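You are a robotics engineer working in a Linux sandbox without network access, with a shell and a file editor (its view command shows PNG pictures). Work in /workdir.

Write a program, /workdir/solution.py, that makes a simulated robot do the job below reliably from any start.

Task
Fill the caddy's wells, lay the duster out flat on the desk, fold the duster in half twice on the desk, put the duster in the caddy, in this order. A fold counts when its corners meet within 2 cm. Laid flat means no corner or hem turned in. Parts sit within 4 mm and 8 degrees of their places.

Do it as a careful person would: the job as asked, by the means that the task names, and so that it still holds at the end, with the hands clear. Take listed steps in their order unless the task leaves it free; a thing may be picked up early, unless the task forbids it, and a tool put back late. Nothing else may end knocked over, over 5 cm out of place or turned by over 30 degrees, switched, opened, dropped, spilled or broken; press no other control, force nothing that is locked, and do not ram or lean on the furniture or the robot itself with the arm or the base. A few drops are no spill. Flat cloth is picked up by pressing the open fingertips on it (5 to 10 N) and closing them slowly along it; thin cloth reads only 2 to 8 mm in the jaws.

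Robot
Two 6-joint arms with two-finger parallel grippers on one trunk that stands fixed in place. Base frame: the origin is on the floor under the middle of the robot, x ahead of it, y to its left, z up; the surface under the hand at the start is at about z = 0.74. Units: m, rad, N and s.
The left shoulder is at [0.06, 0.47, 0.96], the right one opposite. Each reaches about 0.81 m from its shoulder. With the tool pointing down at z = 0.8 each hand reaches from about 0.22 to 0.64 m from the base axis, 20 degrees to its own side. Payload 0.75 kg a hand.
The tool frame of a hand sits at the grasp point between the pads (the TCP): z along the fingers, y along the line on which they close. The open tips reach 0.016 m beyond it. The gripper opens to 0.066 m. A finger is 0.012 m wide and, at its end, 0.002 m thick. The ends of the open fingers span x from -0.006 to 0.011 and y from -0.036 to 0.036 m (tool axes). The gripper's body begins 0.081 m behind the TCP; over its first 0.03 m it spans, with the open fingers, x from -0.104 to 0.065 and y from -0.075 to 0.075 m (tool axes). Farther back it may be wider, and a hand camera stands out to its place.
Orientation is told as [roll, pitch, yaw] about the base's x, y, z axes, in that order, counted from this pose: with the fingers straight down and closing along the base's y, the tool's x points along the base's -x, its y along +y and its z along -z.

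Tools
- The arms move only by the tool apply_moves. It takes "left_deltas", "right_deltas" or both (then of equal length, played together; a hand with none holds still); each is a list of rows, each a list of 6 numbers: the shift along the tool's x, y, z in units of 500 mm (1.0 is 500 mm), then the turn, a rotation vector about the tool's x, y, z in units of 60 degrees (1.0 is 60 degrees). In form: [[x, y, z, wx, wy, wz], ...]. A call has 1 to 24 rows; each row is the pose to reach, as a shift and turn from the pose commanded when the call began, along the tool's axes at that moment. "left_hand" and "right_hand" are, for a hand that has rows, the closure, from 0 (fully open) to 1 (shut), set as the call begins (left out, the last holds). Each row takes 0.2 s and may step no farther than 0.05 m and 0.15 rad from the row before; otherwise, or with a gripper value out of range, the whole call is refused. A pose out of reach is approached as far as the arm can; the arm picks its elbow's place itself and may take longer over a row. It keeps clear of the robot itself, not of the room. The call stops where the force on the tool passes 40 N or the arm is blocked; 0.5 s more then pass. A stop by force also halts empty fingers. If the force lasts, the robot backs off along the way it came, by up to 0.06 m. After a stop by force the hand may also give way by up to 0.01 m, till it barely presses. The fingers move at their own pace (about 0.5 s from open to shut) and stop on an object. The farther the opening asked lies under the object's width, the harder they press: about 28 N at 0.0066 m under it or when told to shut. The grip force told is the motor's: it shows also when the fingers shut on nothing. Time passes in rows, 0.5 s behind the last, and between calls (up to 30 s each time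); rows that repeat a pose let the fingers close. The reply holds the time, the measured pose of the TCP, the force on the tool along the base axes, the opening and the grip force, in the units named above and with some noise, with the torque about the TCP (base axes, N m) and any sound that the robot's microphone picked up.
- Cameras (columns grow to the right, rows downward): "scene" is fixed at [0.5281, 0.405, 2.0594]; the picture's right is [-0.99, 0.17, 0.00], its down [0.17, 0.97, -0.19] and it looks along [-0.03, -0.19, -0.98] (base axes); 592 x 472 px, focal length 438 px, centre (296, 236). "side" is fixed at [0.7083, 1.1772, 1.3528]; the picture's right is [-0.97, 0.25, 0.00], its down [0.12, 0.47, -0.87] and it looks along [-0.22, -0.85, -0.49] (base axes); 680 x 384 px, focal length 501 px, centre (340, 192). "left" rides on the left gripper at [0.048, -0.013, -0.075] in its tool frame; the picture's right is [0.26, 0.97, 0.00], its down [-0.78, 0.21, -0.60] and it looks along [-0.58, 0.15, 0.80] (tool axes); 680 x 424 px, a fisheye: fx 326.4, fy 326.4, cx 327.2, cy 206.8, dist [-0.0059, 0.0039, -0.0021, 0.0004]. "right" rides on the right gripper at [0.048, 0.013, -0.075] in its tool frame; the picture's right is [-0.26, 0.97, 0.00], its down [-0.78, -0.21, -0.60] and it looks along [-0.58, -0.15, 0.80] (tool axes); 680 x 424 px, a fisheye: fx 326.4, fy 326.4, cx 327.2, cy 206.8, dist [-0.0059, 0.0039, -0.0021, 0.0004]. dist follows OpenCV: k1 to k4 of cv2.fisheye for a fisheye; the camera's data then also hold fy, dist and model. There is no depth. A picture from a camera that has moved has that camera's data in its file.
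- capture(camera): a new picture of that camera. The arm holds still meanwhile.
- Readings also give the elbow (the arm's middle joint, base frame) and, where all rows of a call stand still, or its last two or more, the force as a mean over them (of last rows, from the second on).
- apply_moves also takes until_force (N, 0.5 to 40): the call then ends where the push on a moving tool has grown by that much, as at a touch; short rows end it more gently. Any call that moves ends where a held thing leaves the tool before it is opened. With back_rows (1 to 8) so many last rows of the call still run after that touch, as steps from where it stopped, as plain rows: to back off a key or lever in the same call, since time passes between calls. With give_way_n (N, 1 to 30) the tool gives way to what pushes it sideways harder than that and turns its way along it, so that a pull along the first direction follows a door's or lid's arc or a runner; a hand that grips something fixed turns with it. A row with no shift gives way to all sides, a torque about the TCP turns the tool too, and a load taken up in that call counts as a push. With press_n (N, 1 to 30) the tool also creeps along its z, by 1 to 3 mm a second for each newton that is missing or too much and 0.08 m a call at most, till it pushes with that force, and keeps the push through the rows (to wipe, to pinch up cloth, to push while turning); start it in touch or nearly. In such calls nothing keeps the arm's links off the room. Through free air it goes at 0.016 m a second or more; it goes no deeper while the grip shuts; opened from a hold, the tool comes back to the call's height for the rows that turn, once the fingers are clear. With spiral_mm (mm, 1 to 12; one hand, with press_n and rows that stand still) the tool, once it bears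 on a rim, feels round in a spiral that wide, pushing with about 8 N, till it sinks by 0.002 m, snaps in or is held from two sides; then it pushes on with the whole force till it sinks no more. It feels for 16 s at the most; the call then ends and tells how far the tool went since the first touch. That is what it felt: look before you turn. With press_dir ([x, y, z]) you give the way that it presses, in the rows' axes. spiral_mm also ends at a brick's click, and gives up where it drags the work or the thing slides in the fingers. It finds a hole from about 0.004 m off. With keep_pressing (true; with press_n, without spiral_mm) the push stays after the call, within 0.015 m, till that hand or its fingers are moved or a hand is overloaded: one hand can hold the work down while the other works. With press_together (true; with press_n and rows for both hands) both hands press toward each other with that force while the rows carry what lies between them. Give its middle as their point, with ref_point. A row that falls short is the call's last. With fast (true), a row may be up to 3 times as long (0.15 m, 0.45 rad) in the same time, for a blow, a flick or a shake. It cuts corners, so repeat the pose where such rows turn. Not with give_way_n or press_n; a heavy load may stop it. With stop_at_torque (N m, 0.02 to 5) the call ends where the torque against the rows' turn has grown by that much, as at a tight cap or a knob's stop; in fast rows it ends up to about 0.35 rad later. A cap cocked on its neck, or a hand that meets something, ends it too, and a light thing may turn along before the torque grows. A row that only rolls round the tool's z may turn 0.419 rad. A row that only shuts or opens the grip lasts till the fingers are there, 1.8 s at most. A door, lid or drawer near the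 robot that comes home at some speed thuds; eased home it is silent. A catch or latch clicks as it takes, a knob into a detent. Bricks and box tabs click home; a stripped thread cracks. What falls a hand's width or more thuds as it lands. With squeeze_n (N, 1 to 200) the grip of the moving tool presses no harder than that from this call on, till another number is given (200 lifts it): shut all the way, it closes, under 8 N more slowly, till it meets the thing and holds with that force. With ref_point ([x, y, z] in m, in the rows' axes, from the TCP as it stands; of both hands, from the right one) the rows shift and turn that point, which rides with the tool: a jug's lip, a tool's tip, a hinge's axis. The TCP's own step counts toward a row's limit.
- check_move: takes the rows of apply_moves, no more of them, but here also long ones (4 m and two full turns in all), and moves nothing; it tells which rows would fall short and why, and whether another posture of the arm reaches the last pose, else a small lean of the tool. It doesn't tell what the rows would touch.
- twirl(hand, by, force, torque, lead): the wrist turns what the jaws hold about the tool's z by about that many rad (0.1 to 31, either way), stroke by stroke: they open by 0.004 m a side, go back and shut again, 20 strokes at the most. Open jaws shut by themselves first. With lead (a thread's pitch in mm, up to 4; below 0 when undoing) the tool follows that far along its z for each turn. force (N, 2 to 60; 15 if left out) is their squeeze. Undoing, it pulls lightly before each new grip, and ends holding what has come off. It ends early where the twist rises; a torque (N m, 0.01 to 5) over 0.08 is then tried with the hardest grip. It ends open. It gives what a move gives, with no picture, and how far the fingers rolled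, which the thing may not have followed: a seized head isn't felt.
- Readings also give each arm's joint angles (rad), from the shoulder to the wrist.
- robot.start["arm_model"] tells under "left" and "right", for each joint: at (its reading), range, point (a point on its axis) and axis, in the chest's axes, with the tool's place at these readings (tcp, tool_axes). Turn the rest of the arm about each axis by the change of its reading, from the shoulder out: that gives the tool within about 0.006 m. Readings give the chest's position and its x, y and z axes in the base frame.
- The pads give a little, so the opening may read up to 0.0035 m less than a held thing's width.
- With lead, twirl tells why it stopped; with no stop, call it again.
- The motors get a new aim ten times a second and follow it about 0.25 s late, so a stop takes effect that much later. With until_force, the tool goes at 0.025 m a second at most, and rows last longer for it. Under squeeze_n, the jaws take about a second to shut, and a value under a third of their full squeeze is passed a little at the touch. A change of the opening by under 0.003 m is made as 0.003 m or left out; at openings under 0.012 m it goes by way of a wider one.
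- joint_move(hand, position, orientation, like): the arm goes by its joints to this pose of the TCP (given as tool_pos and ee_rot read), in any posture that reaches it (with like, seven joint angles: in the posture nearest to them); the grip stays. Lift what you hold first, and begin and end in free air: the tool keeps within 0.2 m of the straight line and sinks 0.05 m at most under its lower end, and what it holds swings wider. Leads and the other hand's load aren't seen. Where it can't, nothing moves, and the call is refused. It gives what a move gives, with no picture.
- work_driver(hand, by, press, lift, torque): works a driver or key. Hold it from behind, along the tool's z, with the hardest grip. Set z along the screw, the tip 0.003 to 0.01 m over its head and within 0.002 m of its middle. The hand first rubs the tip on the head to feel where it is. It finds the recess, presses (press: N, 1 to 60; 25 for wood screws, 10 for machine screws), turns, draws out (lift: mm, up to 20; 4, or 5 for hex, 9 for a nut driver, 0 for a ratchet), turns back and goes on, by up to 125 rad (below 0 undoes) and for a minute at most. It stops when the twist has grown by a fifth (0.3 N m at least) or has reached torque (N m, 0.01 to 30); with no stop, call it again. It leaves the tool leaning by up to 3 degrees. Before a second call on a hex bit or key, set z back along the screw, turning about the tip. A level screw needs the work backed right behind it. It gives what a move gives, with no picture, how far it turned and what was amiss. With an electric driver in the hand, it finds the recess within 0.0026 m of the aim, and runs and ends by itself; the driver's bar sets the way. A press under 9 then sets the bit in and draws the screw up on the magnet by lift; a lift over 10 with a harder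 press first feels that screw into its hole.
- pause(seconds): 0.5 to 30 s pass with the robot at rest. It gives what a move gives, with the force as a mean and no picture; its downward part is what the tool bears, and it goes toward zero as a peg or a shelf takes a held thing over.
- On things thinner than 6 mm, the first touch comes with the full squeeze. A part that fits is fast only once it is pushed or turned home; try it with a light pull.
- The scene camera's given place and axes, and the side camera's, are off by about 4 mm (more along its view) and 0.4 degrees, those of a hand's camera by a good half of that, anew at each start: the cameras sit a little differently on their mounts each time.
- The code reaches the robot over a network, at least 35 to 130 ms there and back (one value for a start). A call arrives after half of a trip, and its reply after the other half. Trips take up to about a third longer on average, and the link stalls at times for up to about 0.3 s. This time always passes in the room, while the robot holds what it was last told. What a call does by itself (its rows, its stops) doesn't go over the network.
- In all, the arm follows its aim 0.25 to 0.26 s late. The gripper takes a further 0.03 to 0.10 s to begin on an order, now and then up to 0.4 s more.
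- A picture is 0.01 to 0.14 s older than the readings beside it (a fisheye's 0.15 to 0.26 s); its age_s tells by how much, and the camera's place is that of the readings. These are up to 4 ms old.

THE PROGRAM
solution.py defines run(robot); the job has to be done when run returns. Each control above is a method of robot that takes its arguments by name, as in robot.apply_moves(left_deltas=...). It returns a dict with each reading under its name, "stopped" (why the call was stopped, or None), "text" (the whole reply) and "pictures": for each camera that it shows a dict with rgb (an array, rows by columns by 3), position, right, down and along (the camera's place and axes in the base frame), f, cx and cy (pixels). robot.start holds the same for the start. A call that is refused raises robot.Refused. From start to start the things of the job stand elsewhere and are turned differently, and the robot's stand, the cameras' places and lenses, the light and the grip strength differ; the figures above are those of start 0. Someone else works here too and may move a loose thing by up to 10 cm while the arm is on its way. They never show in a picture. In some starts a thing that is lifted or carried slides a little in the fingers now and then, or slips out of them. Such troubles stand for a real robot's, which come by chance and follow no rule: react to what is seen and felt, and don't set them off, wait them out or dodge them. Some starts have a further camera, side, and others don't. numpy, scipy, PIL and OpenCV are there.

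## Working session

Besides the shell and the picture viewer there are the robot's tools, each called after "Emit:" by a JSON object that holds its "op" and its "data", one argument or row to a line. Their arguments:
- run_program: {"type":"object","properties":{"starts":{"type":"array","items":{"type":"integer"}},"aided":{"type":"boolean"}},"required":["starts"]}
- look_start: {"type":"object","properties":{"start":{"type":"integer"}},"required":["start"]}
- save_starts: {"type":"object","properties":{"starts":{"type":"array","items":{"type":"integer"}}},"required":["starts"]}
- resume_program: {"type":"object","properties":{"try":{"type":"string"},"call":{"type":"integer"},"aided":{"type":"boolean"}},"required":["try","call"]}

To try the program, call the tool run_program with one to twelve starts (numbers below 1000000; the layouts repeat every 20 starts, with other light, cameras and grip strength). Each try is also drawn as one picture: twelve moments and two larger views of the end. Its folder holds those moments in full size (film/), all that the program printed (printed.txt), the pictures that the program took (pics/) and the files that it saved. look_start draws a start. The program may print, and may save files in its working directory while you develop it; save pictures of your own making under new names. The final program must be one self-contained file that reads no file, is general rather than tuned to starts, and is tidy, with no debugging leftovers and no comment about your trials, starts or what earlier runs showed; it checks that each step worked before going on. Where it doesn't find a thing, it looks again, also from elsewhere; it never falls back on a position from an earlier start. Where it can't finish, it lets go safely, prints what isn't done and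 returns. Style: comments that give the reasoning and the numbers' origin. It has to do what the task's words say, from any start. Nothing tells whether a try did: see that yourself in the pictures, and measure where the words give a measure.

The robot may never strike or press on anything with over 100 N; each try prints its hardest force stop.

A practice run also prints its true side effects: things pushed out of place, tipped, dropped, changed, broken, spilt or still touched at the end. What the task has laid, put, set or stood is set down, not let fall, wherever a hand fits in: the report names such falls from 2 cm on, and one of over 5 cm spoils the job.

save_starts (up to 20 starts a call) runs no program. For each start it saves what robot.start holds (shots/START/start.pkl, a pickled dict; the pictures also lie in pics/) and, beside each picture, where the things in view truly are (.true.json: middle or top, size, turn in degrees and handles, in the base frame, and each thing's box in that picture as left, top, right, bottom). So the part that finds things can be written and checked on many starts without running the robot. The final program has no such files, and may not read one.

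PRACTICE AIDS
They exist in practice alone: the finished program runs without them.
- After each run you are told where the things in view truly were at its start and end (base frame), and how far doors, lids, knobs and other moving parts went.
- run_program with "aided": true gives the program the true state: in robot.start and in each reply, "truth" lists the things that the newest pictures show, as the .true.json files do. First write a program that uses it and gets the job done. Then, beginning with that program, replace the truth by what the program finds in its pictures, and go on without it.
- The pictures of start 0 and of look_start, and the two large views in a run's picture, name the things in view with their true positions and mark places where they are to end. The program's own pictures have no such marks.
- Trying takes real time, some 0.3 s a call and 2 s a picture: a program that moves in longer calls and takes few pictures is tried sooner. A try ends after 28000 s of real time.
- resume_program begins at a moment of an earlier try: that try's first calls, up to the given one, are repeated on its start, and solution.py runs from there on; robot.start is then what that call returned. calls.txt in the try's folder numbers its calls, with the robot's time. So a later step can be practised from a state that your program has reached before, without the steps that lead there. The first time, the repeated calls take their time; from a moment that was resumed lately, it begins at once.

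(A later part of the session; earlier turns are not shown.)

```bash
cd /workdir && cat src/30_camera.py src/40_survey.py
```

```text
# ---------------------------------------------------------------------------------------------
# Pictures
# ---------------------------------------------------------------------------------------------
def sample(image, pixels, border=0.0, nearest=False):
    """The image's values at an array of (column, row)."""
    pixels = np.asarray(pixels, np.float32)
    grid = pixels if pixels.ndim == 3 else pixels.reshape(1, -1, 2)
    values = cv2.remap(image, grid, None, cv2.INTER_NEAREST if nearest else cv2.INTER_LINEAR,
                       borderValue=(border,) * 3)
    return values.reshape(pixels.shape[:-1] + image.shape[2:])


def disc(radius):
    return cv2.getStructuringElement(cv2.MORPH_ELLIPSE, (2 * radius + 1, 2 * radius + 1))


def blobs(mask, least=1):
    """The connected parts of a mask, the largest first."""
    count, labels, stats, _ = cv2.connectedComponentsWithStats(mask.astype(np.uint8))
    order = sorted(range(1, count), key=lambda k: -stats[k, cv2.CC_STAT_AREA])
    return [labels == k for k in order if stats[k, cv2.CC_STAT_AREA] >= least]


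class Shot:
    """A picture with its camera. Colours are told relative to the white desk, which takes out
    the camera's cast and exposure."""

    def __init__(self, data, arm=None):
        self.arm = arm
        self.joints = arm.joints if arm else None
        u, _, vt = np.linalg.svd(np.array([data["right"], data["down"], data["along"]]).T)
        self.given = pose(data["position"], u @ vt)
        self.pose = self.given              # the Survey puts the true pose here
        self.focus = np.array([data["f"], data.get("fy", data["f"])])
        self.centre = np.array([data["cx"], data["cy"]]) - 0.5
        self.bend = data["dist"] if data.get("model") == "fisheye" else None
        rgb = cv2.GaussianBlur(np.asarray(data["rgb"], np.float32), (0, 0), 0.8) + 3
        self.colour = rgb / self.desk_colour(rgb)
        red, green, blue = cv2.split(self.colour)
        self.light = green
        self.white = np.minimum(np.minimum(red, green), blue)
        self.teal_depth = green - red
        self.teal = (green - red) / (green + red)
        self.yellow = (green - blue) / (green + blue)
        # The robot is near black and without hue, as is the border of a fisheye's picture.
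        most = np.maximum(np.maximum(red, green), blue)
        black = ((most < 0.42) & (most - self.white < 0.02 + 0.16 * most)).astype(np.uint8)
        self.black = cv2.morphologyEx(black, cv2.MORPH_OPEN, disc(3 if arm else 2))
        self.hidden = cv2.dilate(self.black, disc(3 if arm else 2))

    def desk_colour(self, rgb):
        """Of all that lies where the desk is, the desk has the brightest weakest channel."""
        rows, columns = np.mgrid[0:rgb.shape[0]:4, 0:rgb.shape[1]:4]
        places = self.on_plane(np.dstack([columns, rows]), DESK_Z)
        there = (np.abs(places[..., 0] - 0.55) < 0.35) & (np.abs(places[..., 1] - 0.05) < 0.6)
        colours = rgb[::4, ::4][there] if there.sum() > 300 else rgb.reshape(-1, 3)
        weakest = colours.min(axis=1)
        return np.median(colours[weakest > 0.78 * np.percentile(weakest, 96)], axis=0)

    def lens(self, angle):
        square = angle * angle
        k = self.bend
        return 1 + square * (k[0] + square * (k[1] + square * (k[2] + square * k[3])))

    def project(self, points, camera=None):
        camera = self.pose if camera is None else camera
        seen = (points - camera[:3, 3]) @ camera[:3, :3]
        if self.bend is None:
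            scale = 1 / np.maximum(seen[..., 2], 1e-3)
        else:
            radius = norm(seen[..., :2]) + 1e-12
            angle = np.arctan2(radius, seen[..., 2])
            scale = angle * self.lens(np.minimum(angle, 1.6)) / radius
        return seen[..., :2] * scale[..., None] * self.focus + self.centre

    def rays(self, pixels):
        flat = (np.asarray(pixels, float) - self.centre) / self.focus
        radius = norm(flat)[..., None] + 1e-12
        if self.bend is None:
            angle = np.arctan(radius)
        else:
            angle = radius / self.lens(radius / self.lens(radius))
        return np.concatenate([flat / radius * np.sin(angle), np.cos(angle)], -1) @ self.pose[:3, :3].T

    def on_plane(self, pixels, z):
        rays = self.rays(pixels)
        length = (z - self.pose[2, 3]) / np.minimum(rays[..., 2], -1e-3)
        return self.pose[:3, 3] + rays * length[..., None]

    def crossings(self, image, edge, reach, least, camera=None):
        """Look across each point of an edge for the image's steepest rise along its normal.

        Gives which points found one, the pixels where, and the normals in the picture.
        """
        points, tangents, normals = edge
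        pixels = self.project(points, camera)
        across = unit(self.project(points + 1e-4 * tangents, camera) - pixels)[:, ::-1] * [1, -1]
        across *= np.sign(((self.project(points + 1e-4 * normals, camera) - pixels)
                           * across).sum(1))[:, None]
        steps = np.arange(-reach - 1.5, reach + 1.51, 0.5)
        comb = pixels[:, None] + across[:, None] * steps[None, :, None]
        profile, hidden = sample(image, comb), sample(self.hidden, comb, 1, nearest=True)
        rise = np.where(hidden[:, 4:] | hidden[:, :-4], 0, profile[:, 4:] - profile[:, :-4])
        best = np.clip(rise.argmax(1), 1, rise.shape[1] - 2)
        before, peak, after = (rise[np.arange(len(best)), best + k] for k in (-1, 0, 1))
        found = (peak > least) & (before > 0) & (after > 0) & (peak >= np.maximum(before, after))
        offset = steps[best + 2] + 0.25 * (before - after) / np.minimum(before - 2 * peak + after, -1e-9)
        return found, pixels + across * offset[:, None], across

    def shows(self, points, camera=None):
        return sample(self.hidden, self.project(points, camera), 1, nearest=True) == 0


class Plan:
    """A grid on a level plane, for seeing a picture from above. Rows run along x, columns along y."""

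    def __init__(self, low, high, cell):
        self.low, self.cell = np.asarray(low, float), cell
        self.xy = np.dstack(np.meshgrid(np.arange(low[0], high[0], cell),
                                        np.arange(low[1], high[1], cell), indexing="ij"))

    def view(self, shot, image, z, border=0.0):
        points = np.dstack([self.xy, np.full(self.xy.shape[:2], z)])
        return sample(image, shot.project(points), border)

    def place(self, column_row):
        return self.low + np.asarray(column_row, float)[..., ::-1] * self.cell

    def pixel(self, xy):
        return ((np.asarray(xy)[..., :2] - self.low) / self.cell)[..., ::-1]


# An edge is three arrays: points, tangents, and normals toward the side where the image is higher.
def straight_edge(a, b, normal, step, trim=0.0):
    a, b = np.asarray(a, float), np.asarray(b, float)
    count = max(3, int(norm(b - a) / step))
    parts = trim + (1 - 2 * trim) * (np.arange(count)[:, None] + 0.5) / count
    return a + parts * (b - a), np.tile(unit(b - a), (count, 1)), np.tile(normal, (count, 1))


def joined(edges):
    return tuple(np.vstack(part) for part in zip(*edges))


def carried(matrix, edge):
    return carry(matrix, edge[0]), edge[1] @ matrix[:3, :3].T, edge[2] @ matrix[:3, :3].T


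def rectangle(centre, size):
    return np.asarray(centre) + np.array([[-1, -1], [1, -1], [1, 1], [-1, 1]]) * size / 2


def rim(centre, size, z, step):
    """The rim of a round (size: one diameter) or square hole, with normals pointing outward."""
    if len(size) == 1:
        angles = np.linspace(0, 2 * np.pi, int(np.pi * size[0] / step), endpoint=False)
        out = np.c_[np.cos(angles), np.sin(angles), 0 * angles]
        return np.r_[centre, z] + out * size[0] / 2, np.cross(UP, out), out
    corners = np.c_[rectangle(centre, size), np.full(4, z)]
    return joined(straight_edge(a, b, np.cross(unit(b - a), UP), step, 0.08)
                  for a, b in zip(corners, np.roll(corners, -1, 0)))


def box_edges(size, eye, step, inner=False):
    """The outline of a box that stands on z = 0, seen from eye, with normals pointing inward;
    with inner, the edges between two faces that are in view instead."""
    half, edges = np.asarray(size) / 2, []
    middle = UP * half[2]
    for k, si, sj in itertools.product(range(3), (-1, 1), (-1, 1)):
        i, j = (k + 1) % 3, (k + 2) % 3
        facing = int(si * (eye - middle)[i] > half[i]) + int(sj * (eye - middle)[j] > half[j])
        if facing == (2 if inner else 1):
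            out = si * np.eye(3)[i] + sj * np.eye(3)[j]
            mid, along = middle + out * half, np.eye(3)[k] * half[k]
            normal = si * np.eye(3)[i] - sj * np.eye(3)[j] if inner else -out
            edges.append(straight_edge(mid - along, mid + along, normal, step, 0.04))
    return joined(edges) if edges else None


# ---------------------------------------------------------------------------------------------
# The survey: where the desk and the caddy are, and how the joints and the cameras are off.
# The caddy's measures were taken from close pictures; its y axis points to the row of wells.
# ---------------------------------------------------------------------------------------------
DESK_SIZE = np.array([0.70, 1.20])
CADDY_SIZE = np.array([0.25, 0.276, 0.04])
TRAY_MIDDLE, TRAY_SIZE = np.array([0.0, -0.034]), np.array([0.243, 0.202])
CADDY_FLOOR = 0.005
WELLS = {"polish bottle": ((-0.0953, 0.104), (0.0403,)), "pot brush": ((-0.0268, 0.104), (0.0523,)),
         "pumice block": ((0.0407, 0.104), (0.029, 0.049)),
         "dry sponge": ((0.1002, 0.104), (0.033, 0.058))}
STAND_FRONT, STAND_TOP = 0.19, 0.92         # the slab that the arms are bolted to
CADDY_RIMS = joined([rim(middle, size, CADDY_SIZE[2], 0.004) for middle, size in WELLS.values()]
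                    + [rim(TRAY_MIDDLE, TRAY_SIZE, CADDY_SIZE[2], 0.008)])
DESK_CORNERS = np.c_[rectangle((0, 0), DESK_SIZE), np.zeros(4)]
DESK_RIM = joined(straight_edge(DESK_CORNERS[a], DESK_CORNERS[b], normal, 0.02, 0.03)
                  for a, b, normal in ((0, 3, (1, 0, 0)), (3, 2, (0, -1, 0))))


class Survey:
    """A Kalman filter over edges seen in all cameras.

    The readings are off by a few degrees, but nearly all of that is a fixed offset in each joint.
    What is left (play in the gears: about 0.8 mm and 0.25 degrees) is fitted anew for each picture.
    """
    PARTS = {"left": slice(0, 12), "right": slice(12, 24), "scene": slice(24, 30),
             "caddy": slice(30, 33), "desk": slice(33, 36), "play": slice(36, 42)}

    def __init__(self, body):
        self.body = body
        hand = [0.04, 0.04, 0.04, 0.06, 0.06, 0.06, 0.0025, 0.0025, 0.004] + [0.004] * 3
        spread = np.r_[hand, hand, 0.004, 0.004, 0.008, [0.007] * 3,
                       0.02, 0.02, 0.1, 0.02, 0.02, 0.01, np.ones(6)]
        self.state, self.doubt = np.zeros(42), np.diag(spread ** 2)
        self.mounts = {arm: inverse(arm.read) @ Shot(body.robot.start["pictures"][arm.name]).given
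                       for arm in body.arms}
        for arm in body.arms:
            # The task says that the fingertips lie only some millimetres from where they are read.
            joints = arm.solve(pose([0.42, 0.2 * arm.side, 0.85], tool_axes(0)))
            slope = np.zeros((3, 42))
            for k, step in enumerate(np.eye(6) * 1e-4):
                moved = arm.forward(joints + step) - arm.forward(joints)
                slope[:, self.PARTS[arm.name].start + k] = moved[:3, 3] / 1e-4
            self.doubt = np.linalg.inv(np.linalg.inv(self.doubt) + slope.T @ slope / 0.005 ** 2)

    @property
    def caddy(self):
        return self.state[self.PARTS["caddy"]].copy()

    @property
    def desk(self):
        return self.state[self.PARTS["desk"]].copy()

    def reset(self, part, value, spread):
        where = self.PARTS[part]
        self.state[where] = value
        self.doubt[where, :] = self.doubt[:, where] = 0
        self.doubt[where, where] = np.diag(np.square(spread))

    def loosen(self, by):
        """The caddy may have been shifted by about so much."""
        where = self.PARTS["caddy"]
        self.doubt[where, where] += np.diag(np.square([by, by, 5 * by]))

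    def camera(self, shot, state):
        if shot.arm is None:
            return shot.given @ nudge(state[self.PARTS["scene"]])
        mine = state[self.PARTS[shot.arm.name]]
        return (shot.arm.correction(shot.joints, mine[:6]) @ shot.given @ nudge(mine[6:])
                @ nudge(state[self.PARTS["play"]]))

    def hand(self, shot):
        """The tool's true pose when a hand's picture was taken."""
        return shot.pose @ inverse(self.mount(shot.arm))

    def mount(self, arm):
        """The true pose of a hand's camera in the tool's frame."""
        return self.mounts[arm] @ nudge(self.state[self.PARTS[arm.name]][6:])

    def shoot(self, arm=None):
        name = arm.name if arm else "scene"
        shot = Shot(self.body.robot.capture(camera=name)["pictures"][name], arm)
        self.reset("play", 0, [0.0008] * 3 + [0.004] * 3)
        shot.pose = self.camera(shot, self.state)
        return shot

    def sightings(self, shot, state, reach, with_caddy):
        """Edge points found in a picture: (part, points in its frame, pixels, normals), and the
        share of the caddy's outline in view that was found."""
        camera, found, share = self.camera(shot, state), [], 0.0
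        caddy, desk = on_desk(state[self.PARTS["caddy"]]), on_desk(state[self.PARTS["desk"]])
        searches = [("desk", desk, DESK_RIM, shot.white, 0.1, reach)]
        if with_caddy:
            outline = box_edges(CADDY_SIZE, carry(inverse(caddy), camera[:3, 3]), 0.007)
            # A ratio of colours finds the outline from afar; a difference isn't biased by blur.
            image, least = (shot.teal, 0.035) if reach > 3 else (shot.teal_depth, 0.02)
            searches.append(("caddy", caddy, outline, image, least, reach))
            if reach <= 6:                  # these edges lie close to others
                searches.append(("caddy", caddy, CADDY_RIMS, shot.light, 0.03, min(reach, 3)))
        for part, frame, edge, image, least, span in searches:
            world = carried(frame, edge)
            good, pixels, across = shot.crossings(image, world, span, least, camera)
            if part == "desk":              # the stand can hide the desk's edge and pass for it
                rise = (STAND_TOP - DESK_Z) / max(camera[2, 3] - DESK_Z, STAND_TOP - DESK_Z)
                good &= world[0][:, 0] + rise * (camera[0, 3] - world[0][:, 0]) > STAND_FRONT + 0.02
                good &= sample(shot.white, pixels + 3 * across) > 0.6
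            elif image is not shot.light:
                good &= sample(shot.teal, pixels + 3 * across) > 0.12
                share = good.sum() / max(shot.shows(world[0], camera).sum(), 12)
            else:
                good &= sample(shot.teal, pixels - 2 * across) > 0.12
                good &= sample(shot.teal, pixels + 2 * across) > 0.12
            found.append((part, edge[0][good], pixels[good], across[good]))
        return found, share

    def misfit(self, shot, state, found):
        camera = self.camera(shot, state)
        return np.concatenate([
            ((shot.project(carry(on_desk(state[self.PARTS[part]]), points), camera) - pixels)
             * across).sum(1) for part, points, pixels, across in found])

    def fit(self, shot, reach, with_caddy=True):
        """Fit the state to a picture, looking for edges up to reach pixels away.

        Tells whether it fitted; if not, the state is left as it was.
        """
        names = [shot.arm.name, "play"] if shot.arm else ["scene"]
        free = np.r_[tuple(self.PARTS[name] for name in names + ["caddy", "desk"])]
        known, state = np.linalg.inv(self.doubt), self.state.copy()
        spans = [span for span in (45, 30, 20, 12, 6, 4, 3, 2) if span <= reach]
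        for span in spans[:1] + spans:
            found, share = self.sightings(shot, state, span, with_caddy)
            misfit = self.misfit(shot, state, found)
            if len(misfit) < 12:
                return False
            slope = np.zeros((len(misfit), len(state)))
            for k in free:
                moved = state.copy()
                moved[k] += 1e-5
                slope[:, k] = (self.misfit(shot, moved, found) - misfit) / 1e-5
            step = np.zeros(len(state))
            for _ in range(4):
                # Strays count little. Neighbours share their errors, so each counts as 1.5 px off.
                weight = 1 / (1 + ((misfit + slope @ step) / (span / 4)) ** 2) / 1.5 ** 2
                total = known + slope.T @ (slope * weight[:, None])
                step = -np.linalg.solve(total, slope.T @ (weight * misfit) + known @ (state - self.state))
            state += step
        change = state - self.state
        shot.share, shot.surprise = share, change @ known @ change
        if (with_caddy and share < 0.55) or shot.surprise > 60:
            return False
        self.state, self.doubt = state, np.linalg.inv(total)
        shot.pose = self.camera(shot, state)
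        for arm in self.body.arms:
            arm.offsets = state[self.PARTS[arm.name]][:6].copy()
        return True

    def find_desk(self, shot):
        """The desk's edge nearest to the robot and its two ends, as steps in brightness."""
        plan = Plan((0.08, -0.9), (0.9, 1.1), 0.004)
        white = np.minimum(plan.view(shot, shot.white, DESK_Z, np.nan), 0.8)
        x, y = plan.xy[:, 0, 0], plan.xy[0, :, 1]
        rise = np.nan_to_num(white[2:] - white[:-2])[:, np.abs(y - 0.1) < 0.4].mean(1)
        front = x[1 + rise[x[1:-1] < 0.45].argmax()]
        rise = np.nan_to_num(white[:, 2:] - white[:, :-2])[np.abs(x - front - 0.3) < 0.27].mean(0)
        length = int(round(DESK_SIZE[1] / plan.cell))
        right = y[1 + (rise[:-length] - rise[length:]).argmax()]
        self.reset("desk", [front + DESK_SIZE[0] / 2, right + DESK_SIZE[1] / 2, 0], [0.03, 0.03, 0.01])

    def find_caddy(self, shot):
        """The large teal patch; of its four sides, the wells' one has the dark spots."""
        plan = Plan((0.1, -0.85), (1.05, 0.8), 0.003)
        teal = plan.view(shot, shot.teal, DESK_Z + CADDY_SIZE[2] / 2) > 0.14
        teal = cv2.morphologyEx(teal.astype(np.uint8), cv2.MORPH_OPEN, disc(2))
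        patches = blobs(teal, 0.5 * CADDY_SIZE[0] * CADDY_SIZE[1] / plan.cell ** 2)
        if not patches:
            return False
        corners = cv2.boxPoints(cv2.minAreaRect(plan.xy[patches[0]].astype(np.float32)))
        spots = np.array([[*middle, CADDY_SIZE[2]] for middle, _ in WELLS.values()])
        light = cv2.GaussianBlur(shot.light, (0, 0), 1.5)
        places = [np.r_[corners.mean(0), heading(corners[1] - corners[0]) + k * np.pi / 2]
                  for k in range(4)]
        best = min(places, key=lambda place: sample(
            light, shot.project(carry(on_desk(place), spots))).sum())
        self.reset("caddy", best, [0.02, 0.02, 0.1])
        return self.fit(shot, 12)
```

```bash
cd /workdir && cat src/45_outline.py src/50_worker.py
```

```text
# ---------------------------------------------------------------------------------------------
# The duster's outline
# ---------------------------------------------------------------------------------------------
DUSTER_SIDE = 0.313                         # measured on the cloth lying flat
LAYER = 0.0045                              # how much each layer adds to a pile of it


def left_of(direction):
    return np.array([-direction[1], direction[0]])


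def cloth_map(shot, plan, z):
    """Seen from above: 1 on cloth, -1 beside it, 0 where the picture doesn't tell.

    Nothing else is as yellow as 0.45; a pixel that is half cloth and half desk has about 0.24.
    """
    core = cv2.dilate((shot.yellow > 0.45).astype(np.uint8), disc(3))
    cloth = np.clip((shot.yellow * core - 0.24) / 0.1, -1, 1)
    return plan.view(shot, np.where(shot.hidden, 0, cloth).astype(np.float32), z)


class Tip:
    """A place where the outline juts out, as it does at a corner of the cloth."""

    def __init__(self, outline, index):
        self.index, self.xy = index, outline.points[index]
        near, far = (outline.points[(index + np.array([k, -k])) % len(outline.points)] - self.xy
                     for k in (12, 26))     # the outline has a point every 2 mm
        self.inward = unit(unit(near).sum(0))
        self.angle, wide = (np.arccos(unit(arms[0]) @ unit(arms[1])) for arms in (near, far))
        around = outline.inside & (norm(outline.plan.xy - self.xy) < 0.05)
        shade = outline.light[around]
        # A free corner is square, near its tip and farther in, and no pleat shades it.
        self.flaw = (abs(self.angle - np.pi / 2) + abs(wide - np.pi / 2)
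                     + (3 * shade.std() / shade.mean() if len(shade) > 20 else 1))


class Outline:
    """The duster as the scene camera shows it."""

    def __init__(self, shot, z=DESK_Z + LAYER):
        self.shot, self.z = shot, z
        self.plan = Plan((0.1, -0.75), (1.0, 0.95), 0.002)
        patches = blobs(cloth_map(shot, self.plan, z) > 0, 0.005 / self.plan.cell ** 2)
        self.found = bool(patches)
        if not patches:
            return
        mask = patches[0].astype(np.uint8)
        border = max(cv2.findContours(mask, cv2.RETR_EXTERNAL, cv2.CHAIN_APPROX_NONE)[0], key=len)
        self.inside = cv2.erode(mask, disc(3)) > 0
        self.light = self.plan.view(shot, shot.light, z)
        self.middle, self.area = self.plan.xy[mask > 0].mean(0), mask.sum() * self.plan.cell ** 2
        points = self.plan.place(border[:, 0])
        points = sum(np.roll(points, k, 0) for k in (-1, 0, 1)) / 3
        if cv2.contourArea(points.astype(np.float32), True) < 0:
            points = points[::-1]           # anticlockwise: the cloth lies to the left
        points = np.vstack([points, points[:1]])
        way = np.r_[0, np.cumsum(norm(np.diff(points, axis=0)))]
        self.points = np.c_[tuple(np.interp(np.arange(0, way[-1], 0.002), way, c) for c in points.T)]
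        back, ahead = (unit(np.roll(self.points, k, 0) - self.points) for k in (10, -10))
        bend = np.pi - np.arctan2(ahead[:, 0] * back[:, 1] - ahead[:, 1] * back[:, 0],
                                  (ahead * back).sum(1)) % (2 * np.pi)
        most = np.max([np.roll(bend, k) for k in range(-10, 11)], axis=0)
        self.tips = [Tip(self, k) for k in np.flatnonzero((bend == most) & (bend > 0.8))]

    def bulge(self, a, b):
        """How far the outline from one tip on to another swerves outward and inward."""
        count = (b.index - a.index) % len(self.points)
        across = (np.roll(self.points, -a.index, 0)[:count + 1] - a.xy) @ left_of(unit(b.xy - a.xy))
        return -across.min(), across.max()

    def quadrangle(self):
        """The corners (anticlockwise) of four lines fitted to the outline, and for each how far
        the cloth falls short of it."""
        corners = cv2.boxPoints(cv2.minAreaRect(self.points.astype(np.float32)))
        corners = corners[np.argsort([heading(corner - self.middle) for corner in corners])]
        for _ in range(2):
            lines = []
            for a, b in zip(corners, np.roll(corners, -1, 0)):
                along = (self.points - a) @ (b - a) / norm(b - a) ** 2
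                across = (self.points - a) @ left_of(unit(b - a))
                side = self.points[(np.abs(along - 0.5) < 0.4) & (np.abs(across) < 0.035)]
                if len(side) < 15:
                    return None, None
                fit = cv2.fitLine(side.astype(np.float32), cv2.DIST_HUBER, 0.002, 0.01, 0.01).ravel()
                lines.append(np.r_[left_of(fit), left_of(fit) @ fit[2:]])
            corners = np.array([np.linalg.lstsq(pair[:, :2], pair[:, 2], rcond=None)[0]
                                for pair in np.stack([np.roll(lines, 1, 0), lines], 1)])
        return corners, norm(self.points[:, None] - corners).min(0)

    def shift_seen(self, shot, place, radius, reach=0.02):
        """How far from here a hand's picture shows the piece of outline around a place, or None
        if it shows nothing like it."""
        cells, spare = int(radius / 0.001), int(reach / 0.001)
        plan = Plan(place - (cells + spare) * 0.001, place + (cells + spare + 0.5) * 0.001, 0.001)
        inner = np.s_[spare:-spare, spare:-spare]
        pattern = cloth_map(self.shot, plan, self.z)[inner] * disc(cells)
        seen = cloth_map(shot, plan, self.z)
        told = cv2.matchTemplate(np.abs(seen), np.abs(pattern), cv2.TM_CCORR)
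        match = cv2.matchTemplate(seen, pattern, cv2.TM_CCORR) / np.maximum(told, 0.25 * pattern.size)
        shifts = plan.xy[cells:-cells, cells:-cells] - place
        # Along a straight hem all shifts fit alike; the least is taken.
        best = np.unravel_index((match - 60 * norm(shifts) ** 2).argmax(), match.shape)
        return shifts[best] if match[best] > 0.72 else None


# ---------------------------------------------------------------------------------------------
# Getting about and looking
# ---------------------------------------------------------------------------------------------
CLEAR_Z = 0.93                              # empty fingers pass over the tallest thing (0.86) here


class Worker:
    def __init__(self, robot):
        self.body = Body(robot)
        self.survey = Survey(self.body)
        self.left, self.right = self.body.arms

    def rise(self, arm, z=CLEAR_Z):
        """Straight up, drawing the hand in where the arm is too short for that."""
        now = arm.pose
        if now[2, 3] < z - 0.015:
            inward = np.r_[unit((arm.shoulder - now[:3, 3])[:2]), 0]
            for draw in np.arange(0, 0.15, 0.01):
                target = shifted(now, UP * (z - now[2, 3]) + inward * draw)
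                if arm.reaches(target):
                    break
            self.body.go({arm: target}, step=0.04)

    def travel(self, arm, target):
        """Take an empty hand to a pose, over everything on the desk."""
        self.rise(arm)
        over = shifted(target, UP * max(CLEAR_Z - target[2, 3], 0))
        inward = np.r_[unit((arm.shoulder - target[:3, 3])[:2]), 0]
        for draw in np.arange(0, 0.15, 0.01):
            if arm.reaches(shifted(over, inward * draw)):
                break
        self.body.swing(arm, shifted(over, inward * draw))
        self.body.go({arm: target}, rest=1)

    def park(self, *arms):
        """Fold the arms over the stand, where they hide nothing from the scene camera."""
        for arm in arms:
            home = pose([0.13, 0.23 * arm.side, 1.08], tool_axes(-2.2 * arm.side))
            if gap(arm.pose, home)[0] > 0.05:
                self.rise(arm, 1.0)
                self.body.swing(arm, home)

    def gaze(self, arm, eye, target, yaw):
        """The tool pose that has its camera at eye and shows target just above the fingers."""
        axes = tool_axes(yaw)
        free_view = axes @ unit(np.array([-0.3, 0.08 * arm.side, 0.95]))
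        sight = unit(np.asarray(target) - eye)
        axes = turn(unit(np.cross(free_view, sight)) * np.arccos(free_view @ sight)) @ axes
        return pose(eye - axes @ self.survey.mounts[arm][:3, 3], axes)

    def look(self, arm, target, back, height, yaw, reach=12, with_caddy=False):
        """Take a picture of a point with a hand's camera, from so far back toward the shoulder
        (more, if the arm needs it) and so high over it. Yaw counts from the arm's own heading."""
        out = heading(np.asarray(target) - arm.shoulder)
        for more in np.arange(0, 0.7, 0.02):
            eye = target + np.r_[-(back + more) * toward(out), height]
            view = self.gaze(arm, eye, target, out + yaw)
            if arm.reaches(view):
                break
        self.travel(arm, view)
        shot = self.survey.shoot(arm)
        shot.fitted = self.survey.fit(shot, reach, with_caddy)
        return shot

    def find_caddy(self):
        """Find the caddy anew, with nothing taken for granted about its place."""
        self.park(self.left, self.right)
        for _ in range(3):
            if self.survey.find_caddy(self.survey.shoot()):
                return
        raise Trouble("the caddy isn't to be seen")

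    def calibrate(self):
        """Show the caddy and the desk's edges to each hand from postures that differ in all joints."""
        self.park(self.left, self.right)
        self.survey.find_desk(self.survey.shoot())
        self.find_caddy()
        views = {self.right: ((0.12, 0.36, 0.0), (0.05, 0.3, 1.0), (0.28, 0.27, -0.2), (0.05, 0.3, -1.0)),
                 self.left: ((0.25, 0.38, 0.0), (0.3, 0.27, -0.5), (0.2, 0.3, 0.7))}
        for arm, looks in views.items():
            fitted = 0
            for back, height, yaw in looks:
                middle = np.r_[self.survey.caddy[:2], DESK_Z + CADDY_SIZE[2]]
                fitted += self.look(arm, middle, back, height, yaw, 20 if fitted else 45, True).fitted
            if fitted < 2:
                raise Trouble(f"the {arm.name} hand's camera doesn't make out the caddy")
            if arm is self.left:            # its own part of the desk, too
                corner = carry(on_desk(self.survey.desk), DESK_CORNERS[3] + [0.15, -0.15, 0])
                self.look(arm, np.maximum(corner, [0.4, 0.45, 0]), 0.0, 0.36, 1.4, 20)
            self.park(arm)
```

```bash
cd /workdir && cat dev/cloth_lib.py dev/exp6.py dev/logger.py dev/build.py dev/replay.py dev/t_outline.py; ls; ls runs 2>/dev/null | tail -50
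```

```text
TIP = np.array([0.0025, 0, TIP_LENGTH])
def tip_pose(tip, axes):
    """The tool pose whose fingertips' middle is over tip, their lowest corner at its height."""
    position = np.asarray(tip, float) - axes @ TIP
    position[2] += 0.0085 * abs(axes[2, 0])
    return pose(position, axes)
def tipof(arm):
    tip = carry(arm.pose, TIP); tip[2] -= 0.0085 * abs(arm.pose[2, 0]); return tip
def tilted(arm, tip, axes, tilt):
    out = unit(np.r_[(tip - arm.shoulder)[:2], 0])
    return tip_pose(tip, turn(np.cross(out, UP) * tilt) @ axes)
def least_lean(arm, xy, yaw, start=0.0):
    for lean in np.arange(start, 0.9, 0.04):
        if all(arm.reaches(tip_pose([*xy, DESK_Z + z], tool_axes(yaw, lean))) for z in (-0.025, 0.06)): return lean
    return None
def snap(w, *cams):
    for c in cams:
        if c in LOG.start['pictures']: w.body.robot.capture(camera=c)
def corners(w):
    snap(w, 'scene'); return np.array(LOG.T['duster']['own_corners'])
def report(w, tag):
    k = corners(w); d = LOG.T['duster']
    say(tag, 'open', d['lies_open'], 'top', d['top_z'], 'z', ((k[:, 2] - .74) * 1000).round().astype(int), 'd01,12,23,30,02,13', (np.array([norm(k[a] - k[b]) for a, b in ((0,1),(1,2),(2,3),(3,0),(0,2),(1,3))]) * 1000).astype(int))
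    return k
def pinch(w, spots, opening=0.066, force=11.0, steps=(0.6, 0.3, 0), roll={}):
    """spots: {arm: (xy, yaw, lean)}"""
    b = w.body
    def at(arm, z): xy, yaw, lean = spots[arm]; return tip_pose([*xy, DESK_Z + z], turn(np.r_[toward(yaw), 0] * roll.get(arm, 0)) @ tool_axes(yaw, lean))
    for arm in spots:
        arm.yaw, arm.lean = spots[arm][1:]
        if gap(arm.pose, at(arm, 0.06))[0] > 0.08 or gap(arm.pose, at(arm, 0.06))[1] > 0.5: w.travel(arm, at(arm, 0.06))
    b.settle({a: at(a, 0.018) for a in spots}, 0.003, 2, openings={a: opening for a in spots})
    soft = {a: 0.0045 * norm(spots[a][0] - a.shoulder[:2]) ** 2 for a in spots}
    depth = {a: -0.004 + 5 * soft[a] for a in spots}
    def press():
        for _ in range(4):
            if all(abs(a.force[2] - force) < 2.5 for a in spots): break
            b.press({a: np.clip((force - a.force[2]) * soft[a], -0.006, 0.01) for a in spots})
    b.go({a: at(a, -depth[a]) for a in spots}, step=0.008, rest=1)
    press()
    fz = [round(a.force[2]) for a in spots]; tz = [round((tipof(a)[2] - DESK_Z) * 1000) for a in spots]
    if getattr(w, 'squeeze', 0): b.grip({a: 0 for a in spots}, rows=3, squeeze_n=w.squeeze)
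    else:
        for o in steps:
            if b.grip({a: opening * o for a in spots}) and o: press()
    w.note = getattr(w, 'note', '') + ' w' + ','.join('%.1f' % (a.width * 1000) for a in spots) + ('' if all(8 <= f <= 14 for f in fz) else '(fz%s)' % fz)
    for a, z in zip(spots, tz): a.touch = z / 1000
def carry_tips(w, ways, step=0.025, **k):
    """ways: {arm: [(tip, yaw, lean), ...]} with equal counts; straight between them"""
    rows = {}
    for a in ways:
        keys = [np.r_[tipof(a), a.yaw, a.lean]] + [np.r_[t, y, l] for t, y, l in ways[a]]
        for key in keys:
            out = heading(key[:2] - a.shoulder[:2]); key[3] = out + wrap(key[3] - out)
        for key in keys[1:]:
            out = heading(key[:2] - a.shoulder[:2]); key[3] = out + np.clip(key[3] - out, -2.6, 2.6)
        rows[a] = np.array(keys); a.yaw, a.lean = keys[-1][3:]
    steps = np.max([np.maximum(norm(np.diff(r[:, :3], axis=0)) / step, np.abs(np.diff(r[:, 3:], axis=0)).max(1) / 0.11) for r in rows.values()], axis=0)
    marks = np.r_[0, np.cumsum(np.maximum(steps, 1e-6))]
    at = np.linspace(0, marks[-1], int(np.ceil(marks[-1])) + 1)[1:]
    paths = {}
    for a, r in rows.items():
        r = np.array([np.interp(at, marks, c) for c in r.T]).T
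        need = []
        for x in r:
            for tilt in np.arange(0, 1.7, 0.04):
                if a.reaches(tilted(a, x[:3], tool_axes(*x[3:]), tilt)): break
            need.append(tilt)
        need = np.array(need); i = np.arange(len(need))
        need = (need[None] - 0.07 * np.abs(i[:, None] - i[None])).max(1)
        paths[a] = [tilted(a, x[:3], tool_axes(*x[3:]), t) for x, t in zip(r, need)]
    return w.body.follow(paths, **k)
def best_yaw(arm, xy, yaw):
    """this yaw or its opposite, with the least lean"""
    out = heading(xy - arm.shoulder[:2])
    for y in sorted((yaw, wrap(yaw + np.pi)), key=lambda y: abs(wrap(y - out))):
        lean = least_lean(arm, xy, y)
        if lean is not None: return xy, y, lean
    return xy, out, least_lean(arm, xy, out)
def let_go(w, arms, opening=0.035):
    w.body.grip({a: opening for a in arms})
    carry_tips(w, {a: [(tipof(a) + [0, 0, 0.08], a.yaw, a.lean)] for a in arms})

def pinch_well(w, spots, opening=0.066):
    for k in range(3):
        pinch(w, spots, opening)
        bad = [a for a in spots if a.width < 0.0008]
        if not bad: return
        let_go(w, bad, 0.05); spots = {a: spots[a] for a in bad}; opening = min(0.066, opening + 0.01)

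def tell(w, *a):
    say(*a, getattr(w, 'note', '')); w.note = ''
def variant_of(table):
    return table[int(hashlib.md5(np.asarray(LOG.start['pictures']['scene']['rgb']).tobytes()).hexdigest(), 16) % len(table)]
import hashlib
def lift_and_lay(w, k, ir, il, x0, yc, opening=0.04, inset=0.012):
    L, R = w.left, w.right; c = np.array(LOG.T['duster']['centre'])
    yr = heading(c - k[ir]); gr = k[ir, :2] + inset * toward(yr)
    yl = heading(c - k[il]); gl = k[il, :2] + (inset + 0.004) * toward(yl)
    sr = best_yaw(R, gr, yr); sl = best_yaw(L, gl, yl)
    pinch_well(w, {R: sr, L: sl}, opening)
    flip = np.pi if abs(wrap(L.yaw - yl)) > 2 else 0
    h = 0.14
    def both(x, z, yaw=0.8): return {R: ([x, yc - h, z], yaw, 0), L: ([x, yc + h, z], -yaw + flip, 0)}
    def path(*ws, **k): return carry_tips(w, {a: [x[a] for x in ws] for a in (L, R)}, **k)
    path({R: ([*gr, .82], R.yaw, R.lean), L: ([*gl, .82], L.yaw, L.lean)}, both(0.5, 1.03, 1.2), both(0.57, 1.08, 1.2), both(0.65, 1.07, 1.0), step=0.035, rest=3)
    xe = x0 + 0.055
    path(both(0.61, 1.01), both(0.47, 0.87), both(xe + 0.04, 0.775), both(xe, 0.75), step=0.03)
    let_go(w, [L, R]); w.park(L, R)
    return corners(w)
def spread(w):
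    L, R = w.left, w.right; s = w.survey
    x0 = max(s.desk[0] - 0.35, 0.25); yc = 0.11
    k = corners(w); c = np.array(LOG.T['duster']['centre'])
    yaw = heading(c - k[3]); g = k[3, :2] + 0.012 * toward(yaw)
    pinch_well(w, {L: best_yaw(L, g, yaw)}, 0.04)
    A = np.array([x0 + 0.12, yc - 0.14])
    carry_tips(w, {L: [([*g, .78], L.yaw, 0), ([*A, .77], L.yaw, 0), ([*A, .747], L.yaw, 0)]})
    let_go(w, [L]); w.park(L)
    k = lift_and_lay(w, corners(w), 3, 0, x0, yc); o = [LOG.T['duster']['lies_open']]
    for _ in range(2):
        if o[-1] >= 0.95: break
        far = np.argsort(k[:, 0])[2:]; ir, il = far[np.argsort(k[far, 1])]
        k = lift_and_lay(w, k, ir, il, x0, yc); o.append(LOG.T['duster']['lies_open'])
    tell(w, 'open', o)
    return k
ARC = ((0.03, 0.03), (0.2, 0.09), (0.5, 0.12), (0.8, 0.08), (0.97, 0.03), (1, 0.01))
def mm(*vs): return ' '.join('(%s)' % ','.join('%d' % round(x * 1000) for x in v) for v in vs)
def fold_one(w, k, v_):
    L, R = w.left, w.right
    near = np.argsort(k[:, 0])[:2]; far = np.argsort(k[:, 0])[2:]
    I = (*near[np.argsort(k[near, 1])], *far[np.argsort(k[far, 1])]); nr, nl, fr, fl = k[list(I), :2]
    spots, ways = {}, {}
    for a, p, q, other in ((R, nr, fr, nl), (L, nl, fl, nr)):
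        u, v = unit(q - p), unit(other - p)
        g = p + (v_['b1'] - 0.02) * u + 0.012 * v; spots[a] = best_yaw(a, g, heading(v)); e = q + 0.012 * v - 0.008 * u
        y0, l0 = spots[a][1:]
        ways[a] = [([*(g + (e - g) * f), DESK_Z + z], y0, l0) for f, z in ARC]
    pinch_well(w, spots, 0.04)
    F = np.array([[*u, 0], [-u[1], u[0], 0], [0, 0, 1]])
    def errs(k): return mm(F @ (k[I[0]] - k[I[2]]), F @ (k[I[1]] - k[I[3]]))
    carry_tips(w, ways, step=0.025, rest=1); snap(w, 'left', 'right'); held = errs(corners(w))
    let_go(w, list(spots), 0.03); w.park(L, R)
    k = corners(w); tell(w, 'fold1 held', held, 'end', errs(k))
    return I, k, F
def fold_two(w, I, k, F, v_):
    L = w.left; u = -F[1, :2]; n = -F[0, :2]
    fl, fr = (k[I[1], :2] + k[I[3], :2]) / 2, (k[I[0], :2] + k[I[2], :2]) / 2
    p, q = fl + v_['at'] * n, fr + v_['at'] * n
    g = p + (v_['b2'] - 0.025) * u; e = q - v_['short'] * u
    spot = best_yaw(L, g, heading(n))
    pinch_well(w, {L: spot}, 0.05)
    def errs(k): return mm(*[F @ (k[I[j]] - k[I[2]]) for j in (0, 1, 3)])
    way = [([*(g + (e - g) * f), DESK_Z + z * v_.get('arc', 1) + 0.006], spot[1], 0) for f, z in ARC]
    if v_.get('over'): way[-3:] = [([*(g + (e - g) * 0.85), DESK_Z + 0.09], spot[1], 0), ([*(e + v_['over'] * u), DESK_Z + 0.04], spot[1], 0), ([*(e + v_['over'] * u), DESK_Z + 0.022], spot[1], 0), way[-1]]
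    carry_tips(w, {L: way}, step=0.025, rest=1); snap(w, 'side', 'left'); held = errs(corners(w))
    let_go(w, [L], 0.035); w.park(L)
    k = corners(w); tell(w, 'fold2 held', held, 'end', errs(k), 'top', LOG.T['duster']['top_z']); snap(w, 'side')
    return k
def stow(w, I, k, F, v_):
    R = w.right; stack = k[:, :2].mean(0); x, y = F[0, :2], F[1, :2]
    if v_['t'] == 'open': p, u = stack - 0.078 * x, y
    elif v_['t'] == 'crease': p, u = stack - 0.155 * x + 0.078 * y, x
    else: p, u = stack, unit(y - x)
    g = p + 0.008 * u; across = heading(u) + np.pi / 2
    spot = best_yaw(R, g, across)
    C = LOG.T['caddy_top']; mid = np.array(C['top'][:2]); out = heading(mid - R.shoulder[:2])
    d = min([np.radians(C['yaw']) + j * np.pi / 2 for j in range(4)], key=lambda a: abs(wrap(a - out)))
    yaw = spot[1] + d - heading(u); half = 0.105 if v_['t'] == 'stack' else 0.078
    pinch_well(w, {R: spot}, 0.06)
    e = mid - (min(half, 0.085) - 0.01) * toward(d)
    def at(s, z): return ([*(e + s * toward(d)), DESK_Z + z], yaw, 0)
    carry_tips(w, {R: [([*(g + 0.03 * u), DESK_Z + 0.08], spot[1], 0), ([*(g + 0.06 * u), DESK_Z + 0.25], spot[1], 0), at(0.15, 0.26)]}, step=0.03, rest=2); snap(w, 'side')
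    carry_tips(w, {R: [at(0.15, 0.17), at(0.1, 0.11), at(0.03, 0.04), at(0, 0.02)]}, step=0.02, rest=1)
    let_go(w, [R], 0.035); w.park(R)
    k = corners(w); tell(w, 'stow', mm(*[k[I[j]] - k[I[2]] for j in (0, 1, 3)]), 'top', LOG.T['duster']['top_z']); snap(w, 'side')
def run(robot):
    w = Worker(robot); w.calibrate()
    v = dict(b1=variant_of([0.014, 0.022]), t=variant_of(['open', 'crease', 'crease', 'stack', 'open']))
    v.update(variant_of([dict(at=.075, b2=.022, short=.025), dict(at=.055, b2=.022, short=.025), dict(at=.075, b2=.035, short=.04), dict(at=.075, b2=.028, short=.03, over=.04),
                         dict(at=.04, b2=.025, short=.025), dict(at=.065, b2=.022, short=.025, over=.03), dict(at=.07, b2=.025, short=.03, arc=.7)]))
    w.squeeze = 60; print(v)
    I, k, F = fold_one(w, spread(w), v)
    stow(w, I, fold_two(w, I, k, F, v), F, v)
import pickle, time, traceback
np.set_printoptions(precision=3, suppress=True, linewidth=200)
class Logged:
    def __init__(s, r):
        s.r = r; s.start = dict(r.start)
        if 'left_tool_pos' not in s.start: s.start = dict(r.pause(seconds=0.5))
        if 'left' not in s.start.get('pictures', {}):
            caps = [r.capture(camera=c) for c in ('left', 'right', 'scene')]
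            s.start['pictures'] = {k: v for c in caps for k, v in c['pictures'].items()}; s.start['pictures']['side'] = None
            s.start['truth'] = [t for c in caps for t in c.get('truth', [])]
        r = type('R', (), dict(start=s.start, Refused=r.Refused)); s.Refused = r.Refused; s.log = [('start', None, r.start)]; s.T = {}; s.t = 0
        s.see(r.start); s.start_truth = dict(s.T)
    def see(s, o):
        s.t = o.get('t', s.t)
        for t in o.get('truth', []): s.T[t['name'] + ('_top' if 'top' in t else '')] = t
    def __getattr__(s, n):
        def f(**k):
            try: o = getattr(s.r, n)(**k)
            except s.r.Refused as e:
                s.log.append((n, k, {'refused': str(e)})); print('  [call %d refused: %s]' % (len(s.log) - 1, e)); raise
            s.log.append((n, k, o)); s.see(o)
            if o.get('stopped') and 'held thing' not in o['stopped']: print('  [call %d stopped: %s]' % (len(s.log) - 1, o['stopped'][8:70]))
            return o
        return f
def logged(fn):
    def run(robot):
        global LOG
        LOG = Logged(robot); t0 = time.time()
        try: fn(LOG)
        except Exception: print(''.join(traceback.format_exc().splitlines(True)[-1:]), [(f.name, f.lineno) for f in traceback.extract_tb(__import__('sys').exc_info()[2])][1:])
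        finally:
            pickle.dump(LOG.log, open('log.pkl', 'wb')); pass
    return run
def say(*a): print('%3d %5.0fs' % (len(LOG.log) - 1, LOG.t), *a)
import sys,glob
src=''.join(open(f).read() for f in sorted(glob.glob('/workdir/src/*.py')))
open('/workdir/dev/sol.py','w').write(src.rstrip()+'\n')
if len(sys.argv)>1:
    src+='\n'+open('/workdir/dev/logger.py').read()+''.join('\n'+open(f).read() for f in sys.argv[1:])+'\nrun=logged(run)\n'
open('/workdir/solution.py','w').write(src.rstrip()+'\n')
compile(src,'solution.py','exec')
import sys,pickle; sys.path.insert(0,'/workdir/dev')
import numpy as np, sol
np.set_printoptions(precision=3, suppress=True, linewidth=200)
class Replay:
    def __init__(s,run):
        s.log=pickle.load(open(f'/workdir/runs/{run}/log.pkl','rb')); s.start=s.log[0][2]; s.i=0; s.Refused=Exception
    def __getattr__(s,n):
        def f(**k):
            s.i+=1
            while s.log[s.i][0]!=n and n=='capture': s.i+=1
            if s.log[s.i][0]!=n: s.i-=1; return next(o for m,_,o in s.log[s.i::-1] if 'left_tool_pos' in o)
            return s.log[s.i][2]
        return f
def truths(o): return {t['name']+('_top' if 'top' in t else ''):t for t in o.get('truth',[])}
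def shots(run,cams=('scene',),skip=10):
    """calibrate on the first pictures, then yield (call, shot, truth, worker)"""
    r=Replay(run); w=sol.Worker(r); s=w.survey; n=0; T={}; seen={}
    for i,(name,k,o) in enumerate(r.log):
        T=dict(T,**truths(o))
        if 'left_tool_pos' in o: w.body.note(o)
        if name!='capture' or k['camera']=='side': continue
        n+=1; arm={'left':w.left,'right':w.right}.get(k['camera'])
        if n>skip and k['camera'] not in cams: continue
        shot=sol.Shot(o['pictures'][k['camera']],arm); s.reset('play',0,[.0008]*3+[.004]*3); shot.pose=s.camera(shot,s.state)
        if n==1: s.find_desk(shot)
        elif n==2: s.find_caddy(shot)
        elif n<=skip: seen[arm]=s.fit(shot,20 if seen.get(arm) else 45,n<10) or seen.get(arm)
        else: yield i,shot,T,w
from replay import *; import cv2,glob; from mont import mont
ims=[];lab=[]
def draw(o,T,size=0.5):
    pl=sol.Plan(o.middle-size/2,o.middle+size/2,0.002)
    im=np.clip(pl.view(o.shot,o.shot.colour,o.z)*210,0,255).astype(np.uint8)[...,::-1].copy()
    P=lambda p:tuple(int(round(v)) for v in pl.pixel(p))
    for k in T['duster']['own_corners']: cv2.circle(im,P(np.array(k)),3,(255,0,0),1)
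    for t in o.tips: cv2.line(im,P(t.xy),P(t.xy-0.02*t.inward),(0,0,255),1)
    im=im[::-1,::-1].copy(); n=im.shape[0]
    for t in o.tips:
        p=P(t.xy-0.025*t.inward); cv2.putText(im,'%.1f'%t.flaw,(n-p[0]-10,n-p[1]+4),0,0.4,(0,0,0),1)
    return im
if __name__=='__main__':
  for run in sys.argv[1:]:
    for i,shot,T,w in shots(run):
        if sol.gap(w.left.pose,sol.pose([.13,.23,1.08]))[0]>.06: continue
        o=sol.Outline(shot); K=np.array(T['duster']['own_corners'])[:,:2]; op=T['duster']['lies_open']
        q,short=o.quadrangle()
        if q is not None and (op>.9 or short.max()<.02): print(run,i,op,'area %.3f'%(o.area/.313**2),'sides',(sol.norm(q-np.roll(q,1,0))*1000).round(),'short',(short*1000).round(),'err',(np.array([k-q[sol.norm(q-k).argmin()] for k in K])*1000).round().astype(int).tolist())
        if op<.9: ims.append(draw(o,T)); lab.append('%s %d'%(run[-3:],i))
  mont(ims[:35],7,'/workdir/dev/a.png',1,lab)
dev
pics
runs
shots
solution.py
src
start0
002_start1
003_start1
004_start0
004_start17
004_start6
004_start9
005_start0
005_start1
005_start17
005_start5
005_start6
005_start9
006_start0
006_start11
006_start17
006_start6
006_start7
006_start9
007_start20
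007_start26
007_start29
007_start31
007_start37
007_start40
007_start46
007_start49
007_start51
007_start57
008_start51
009_start37
```

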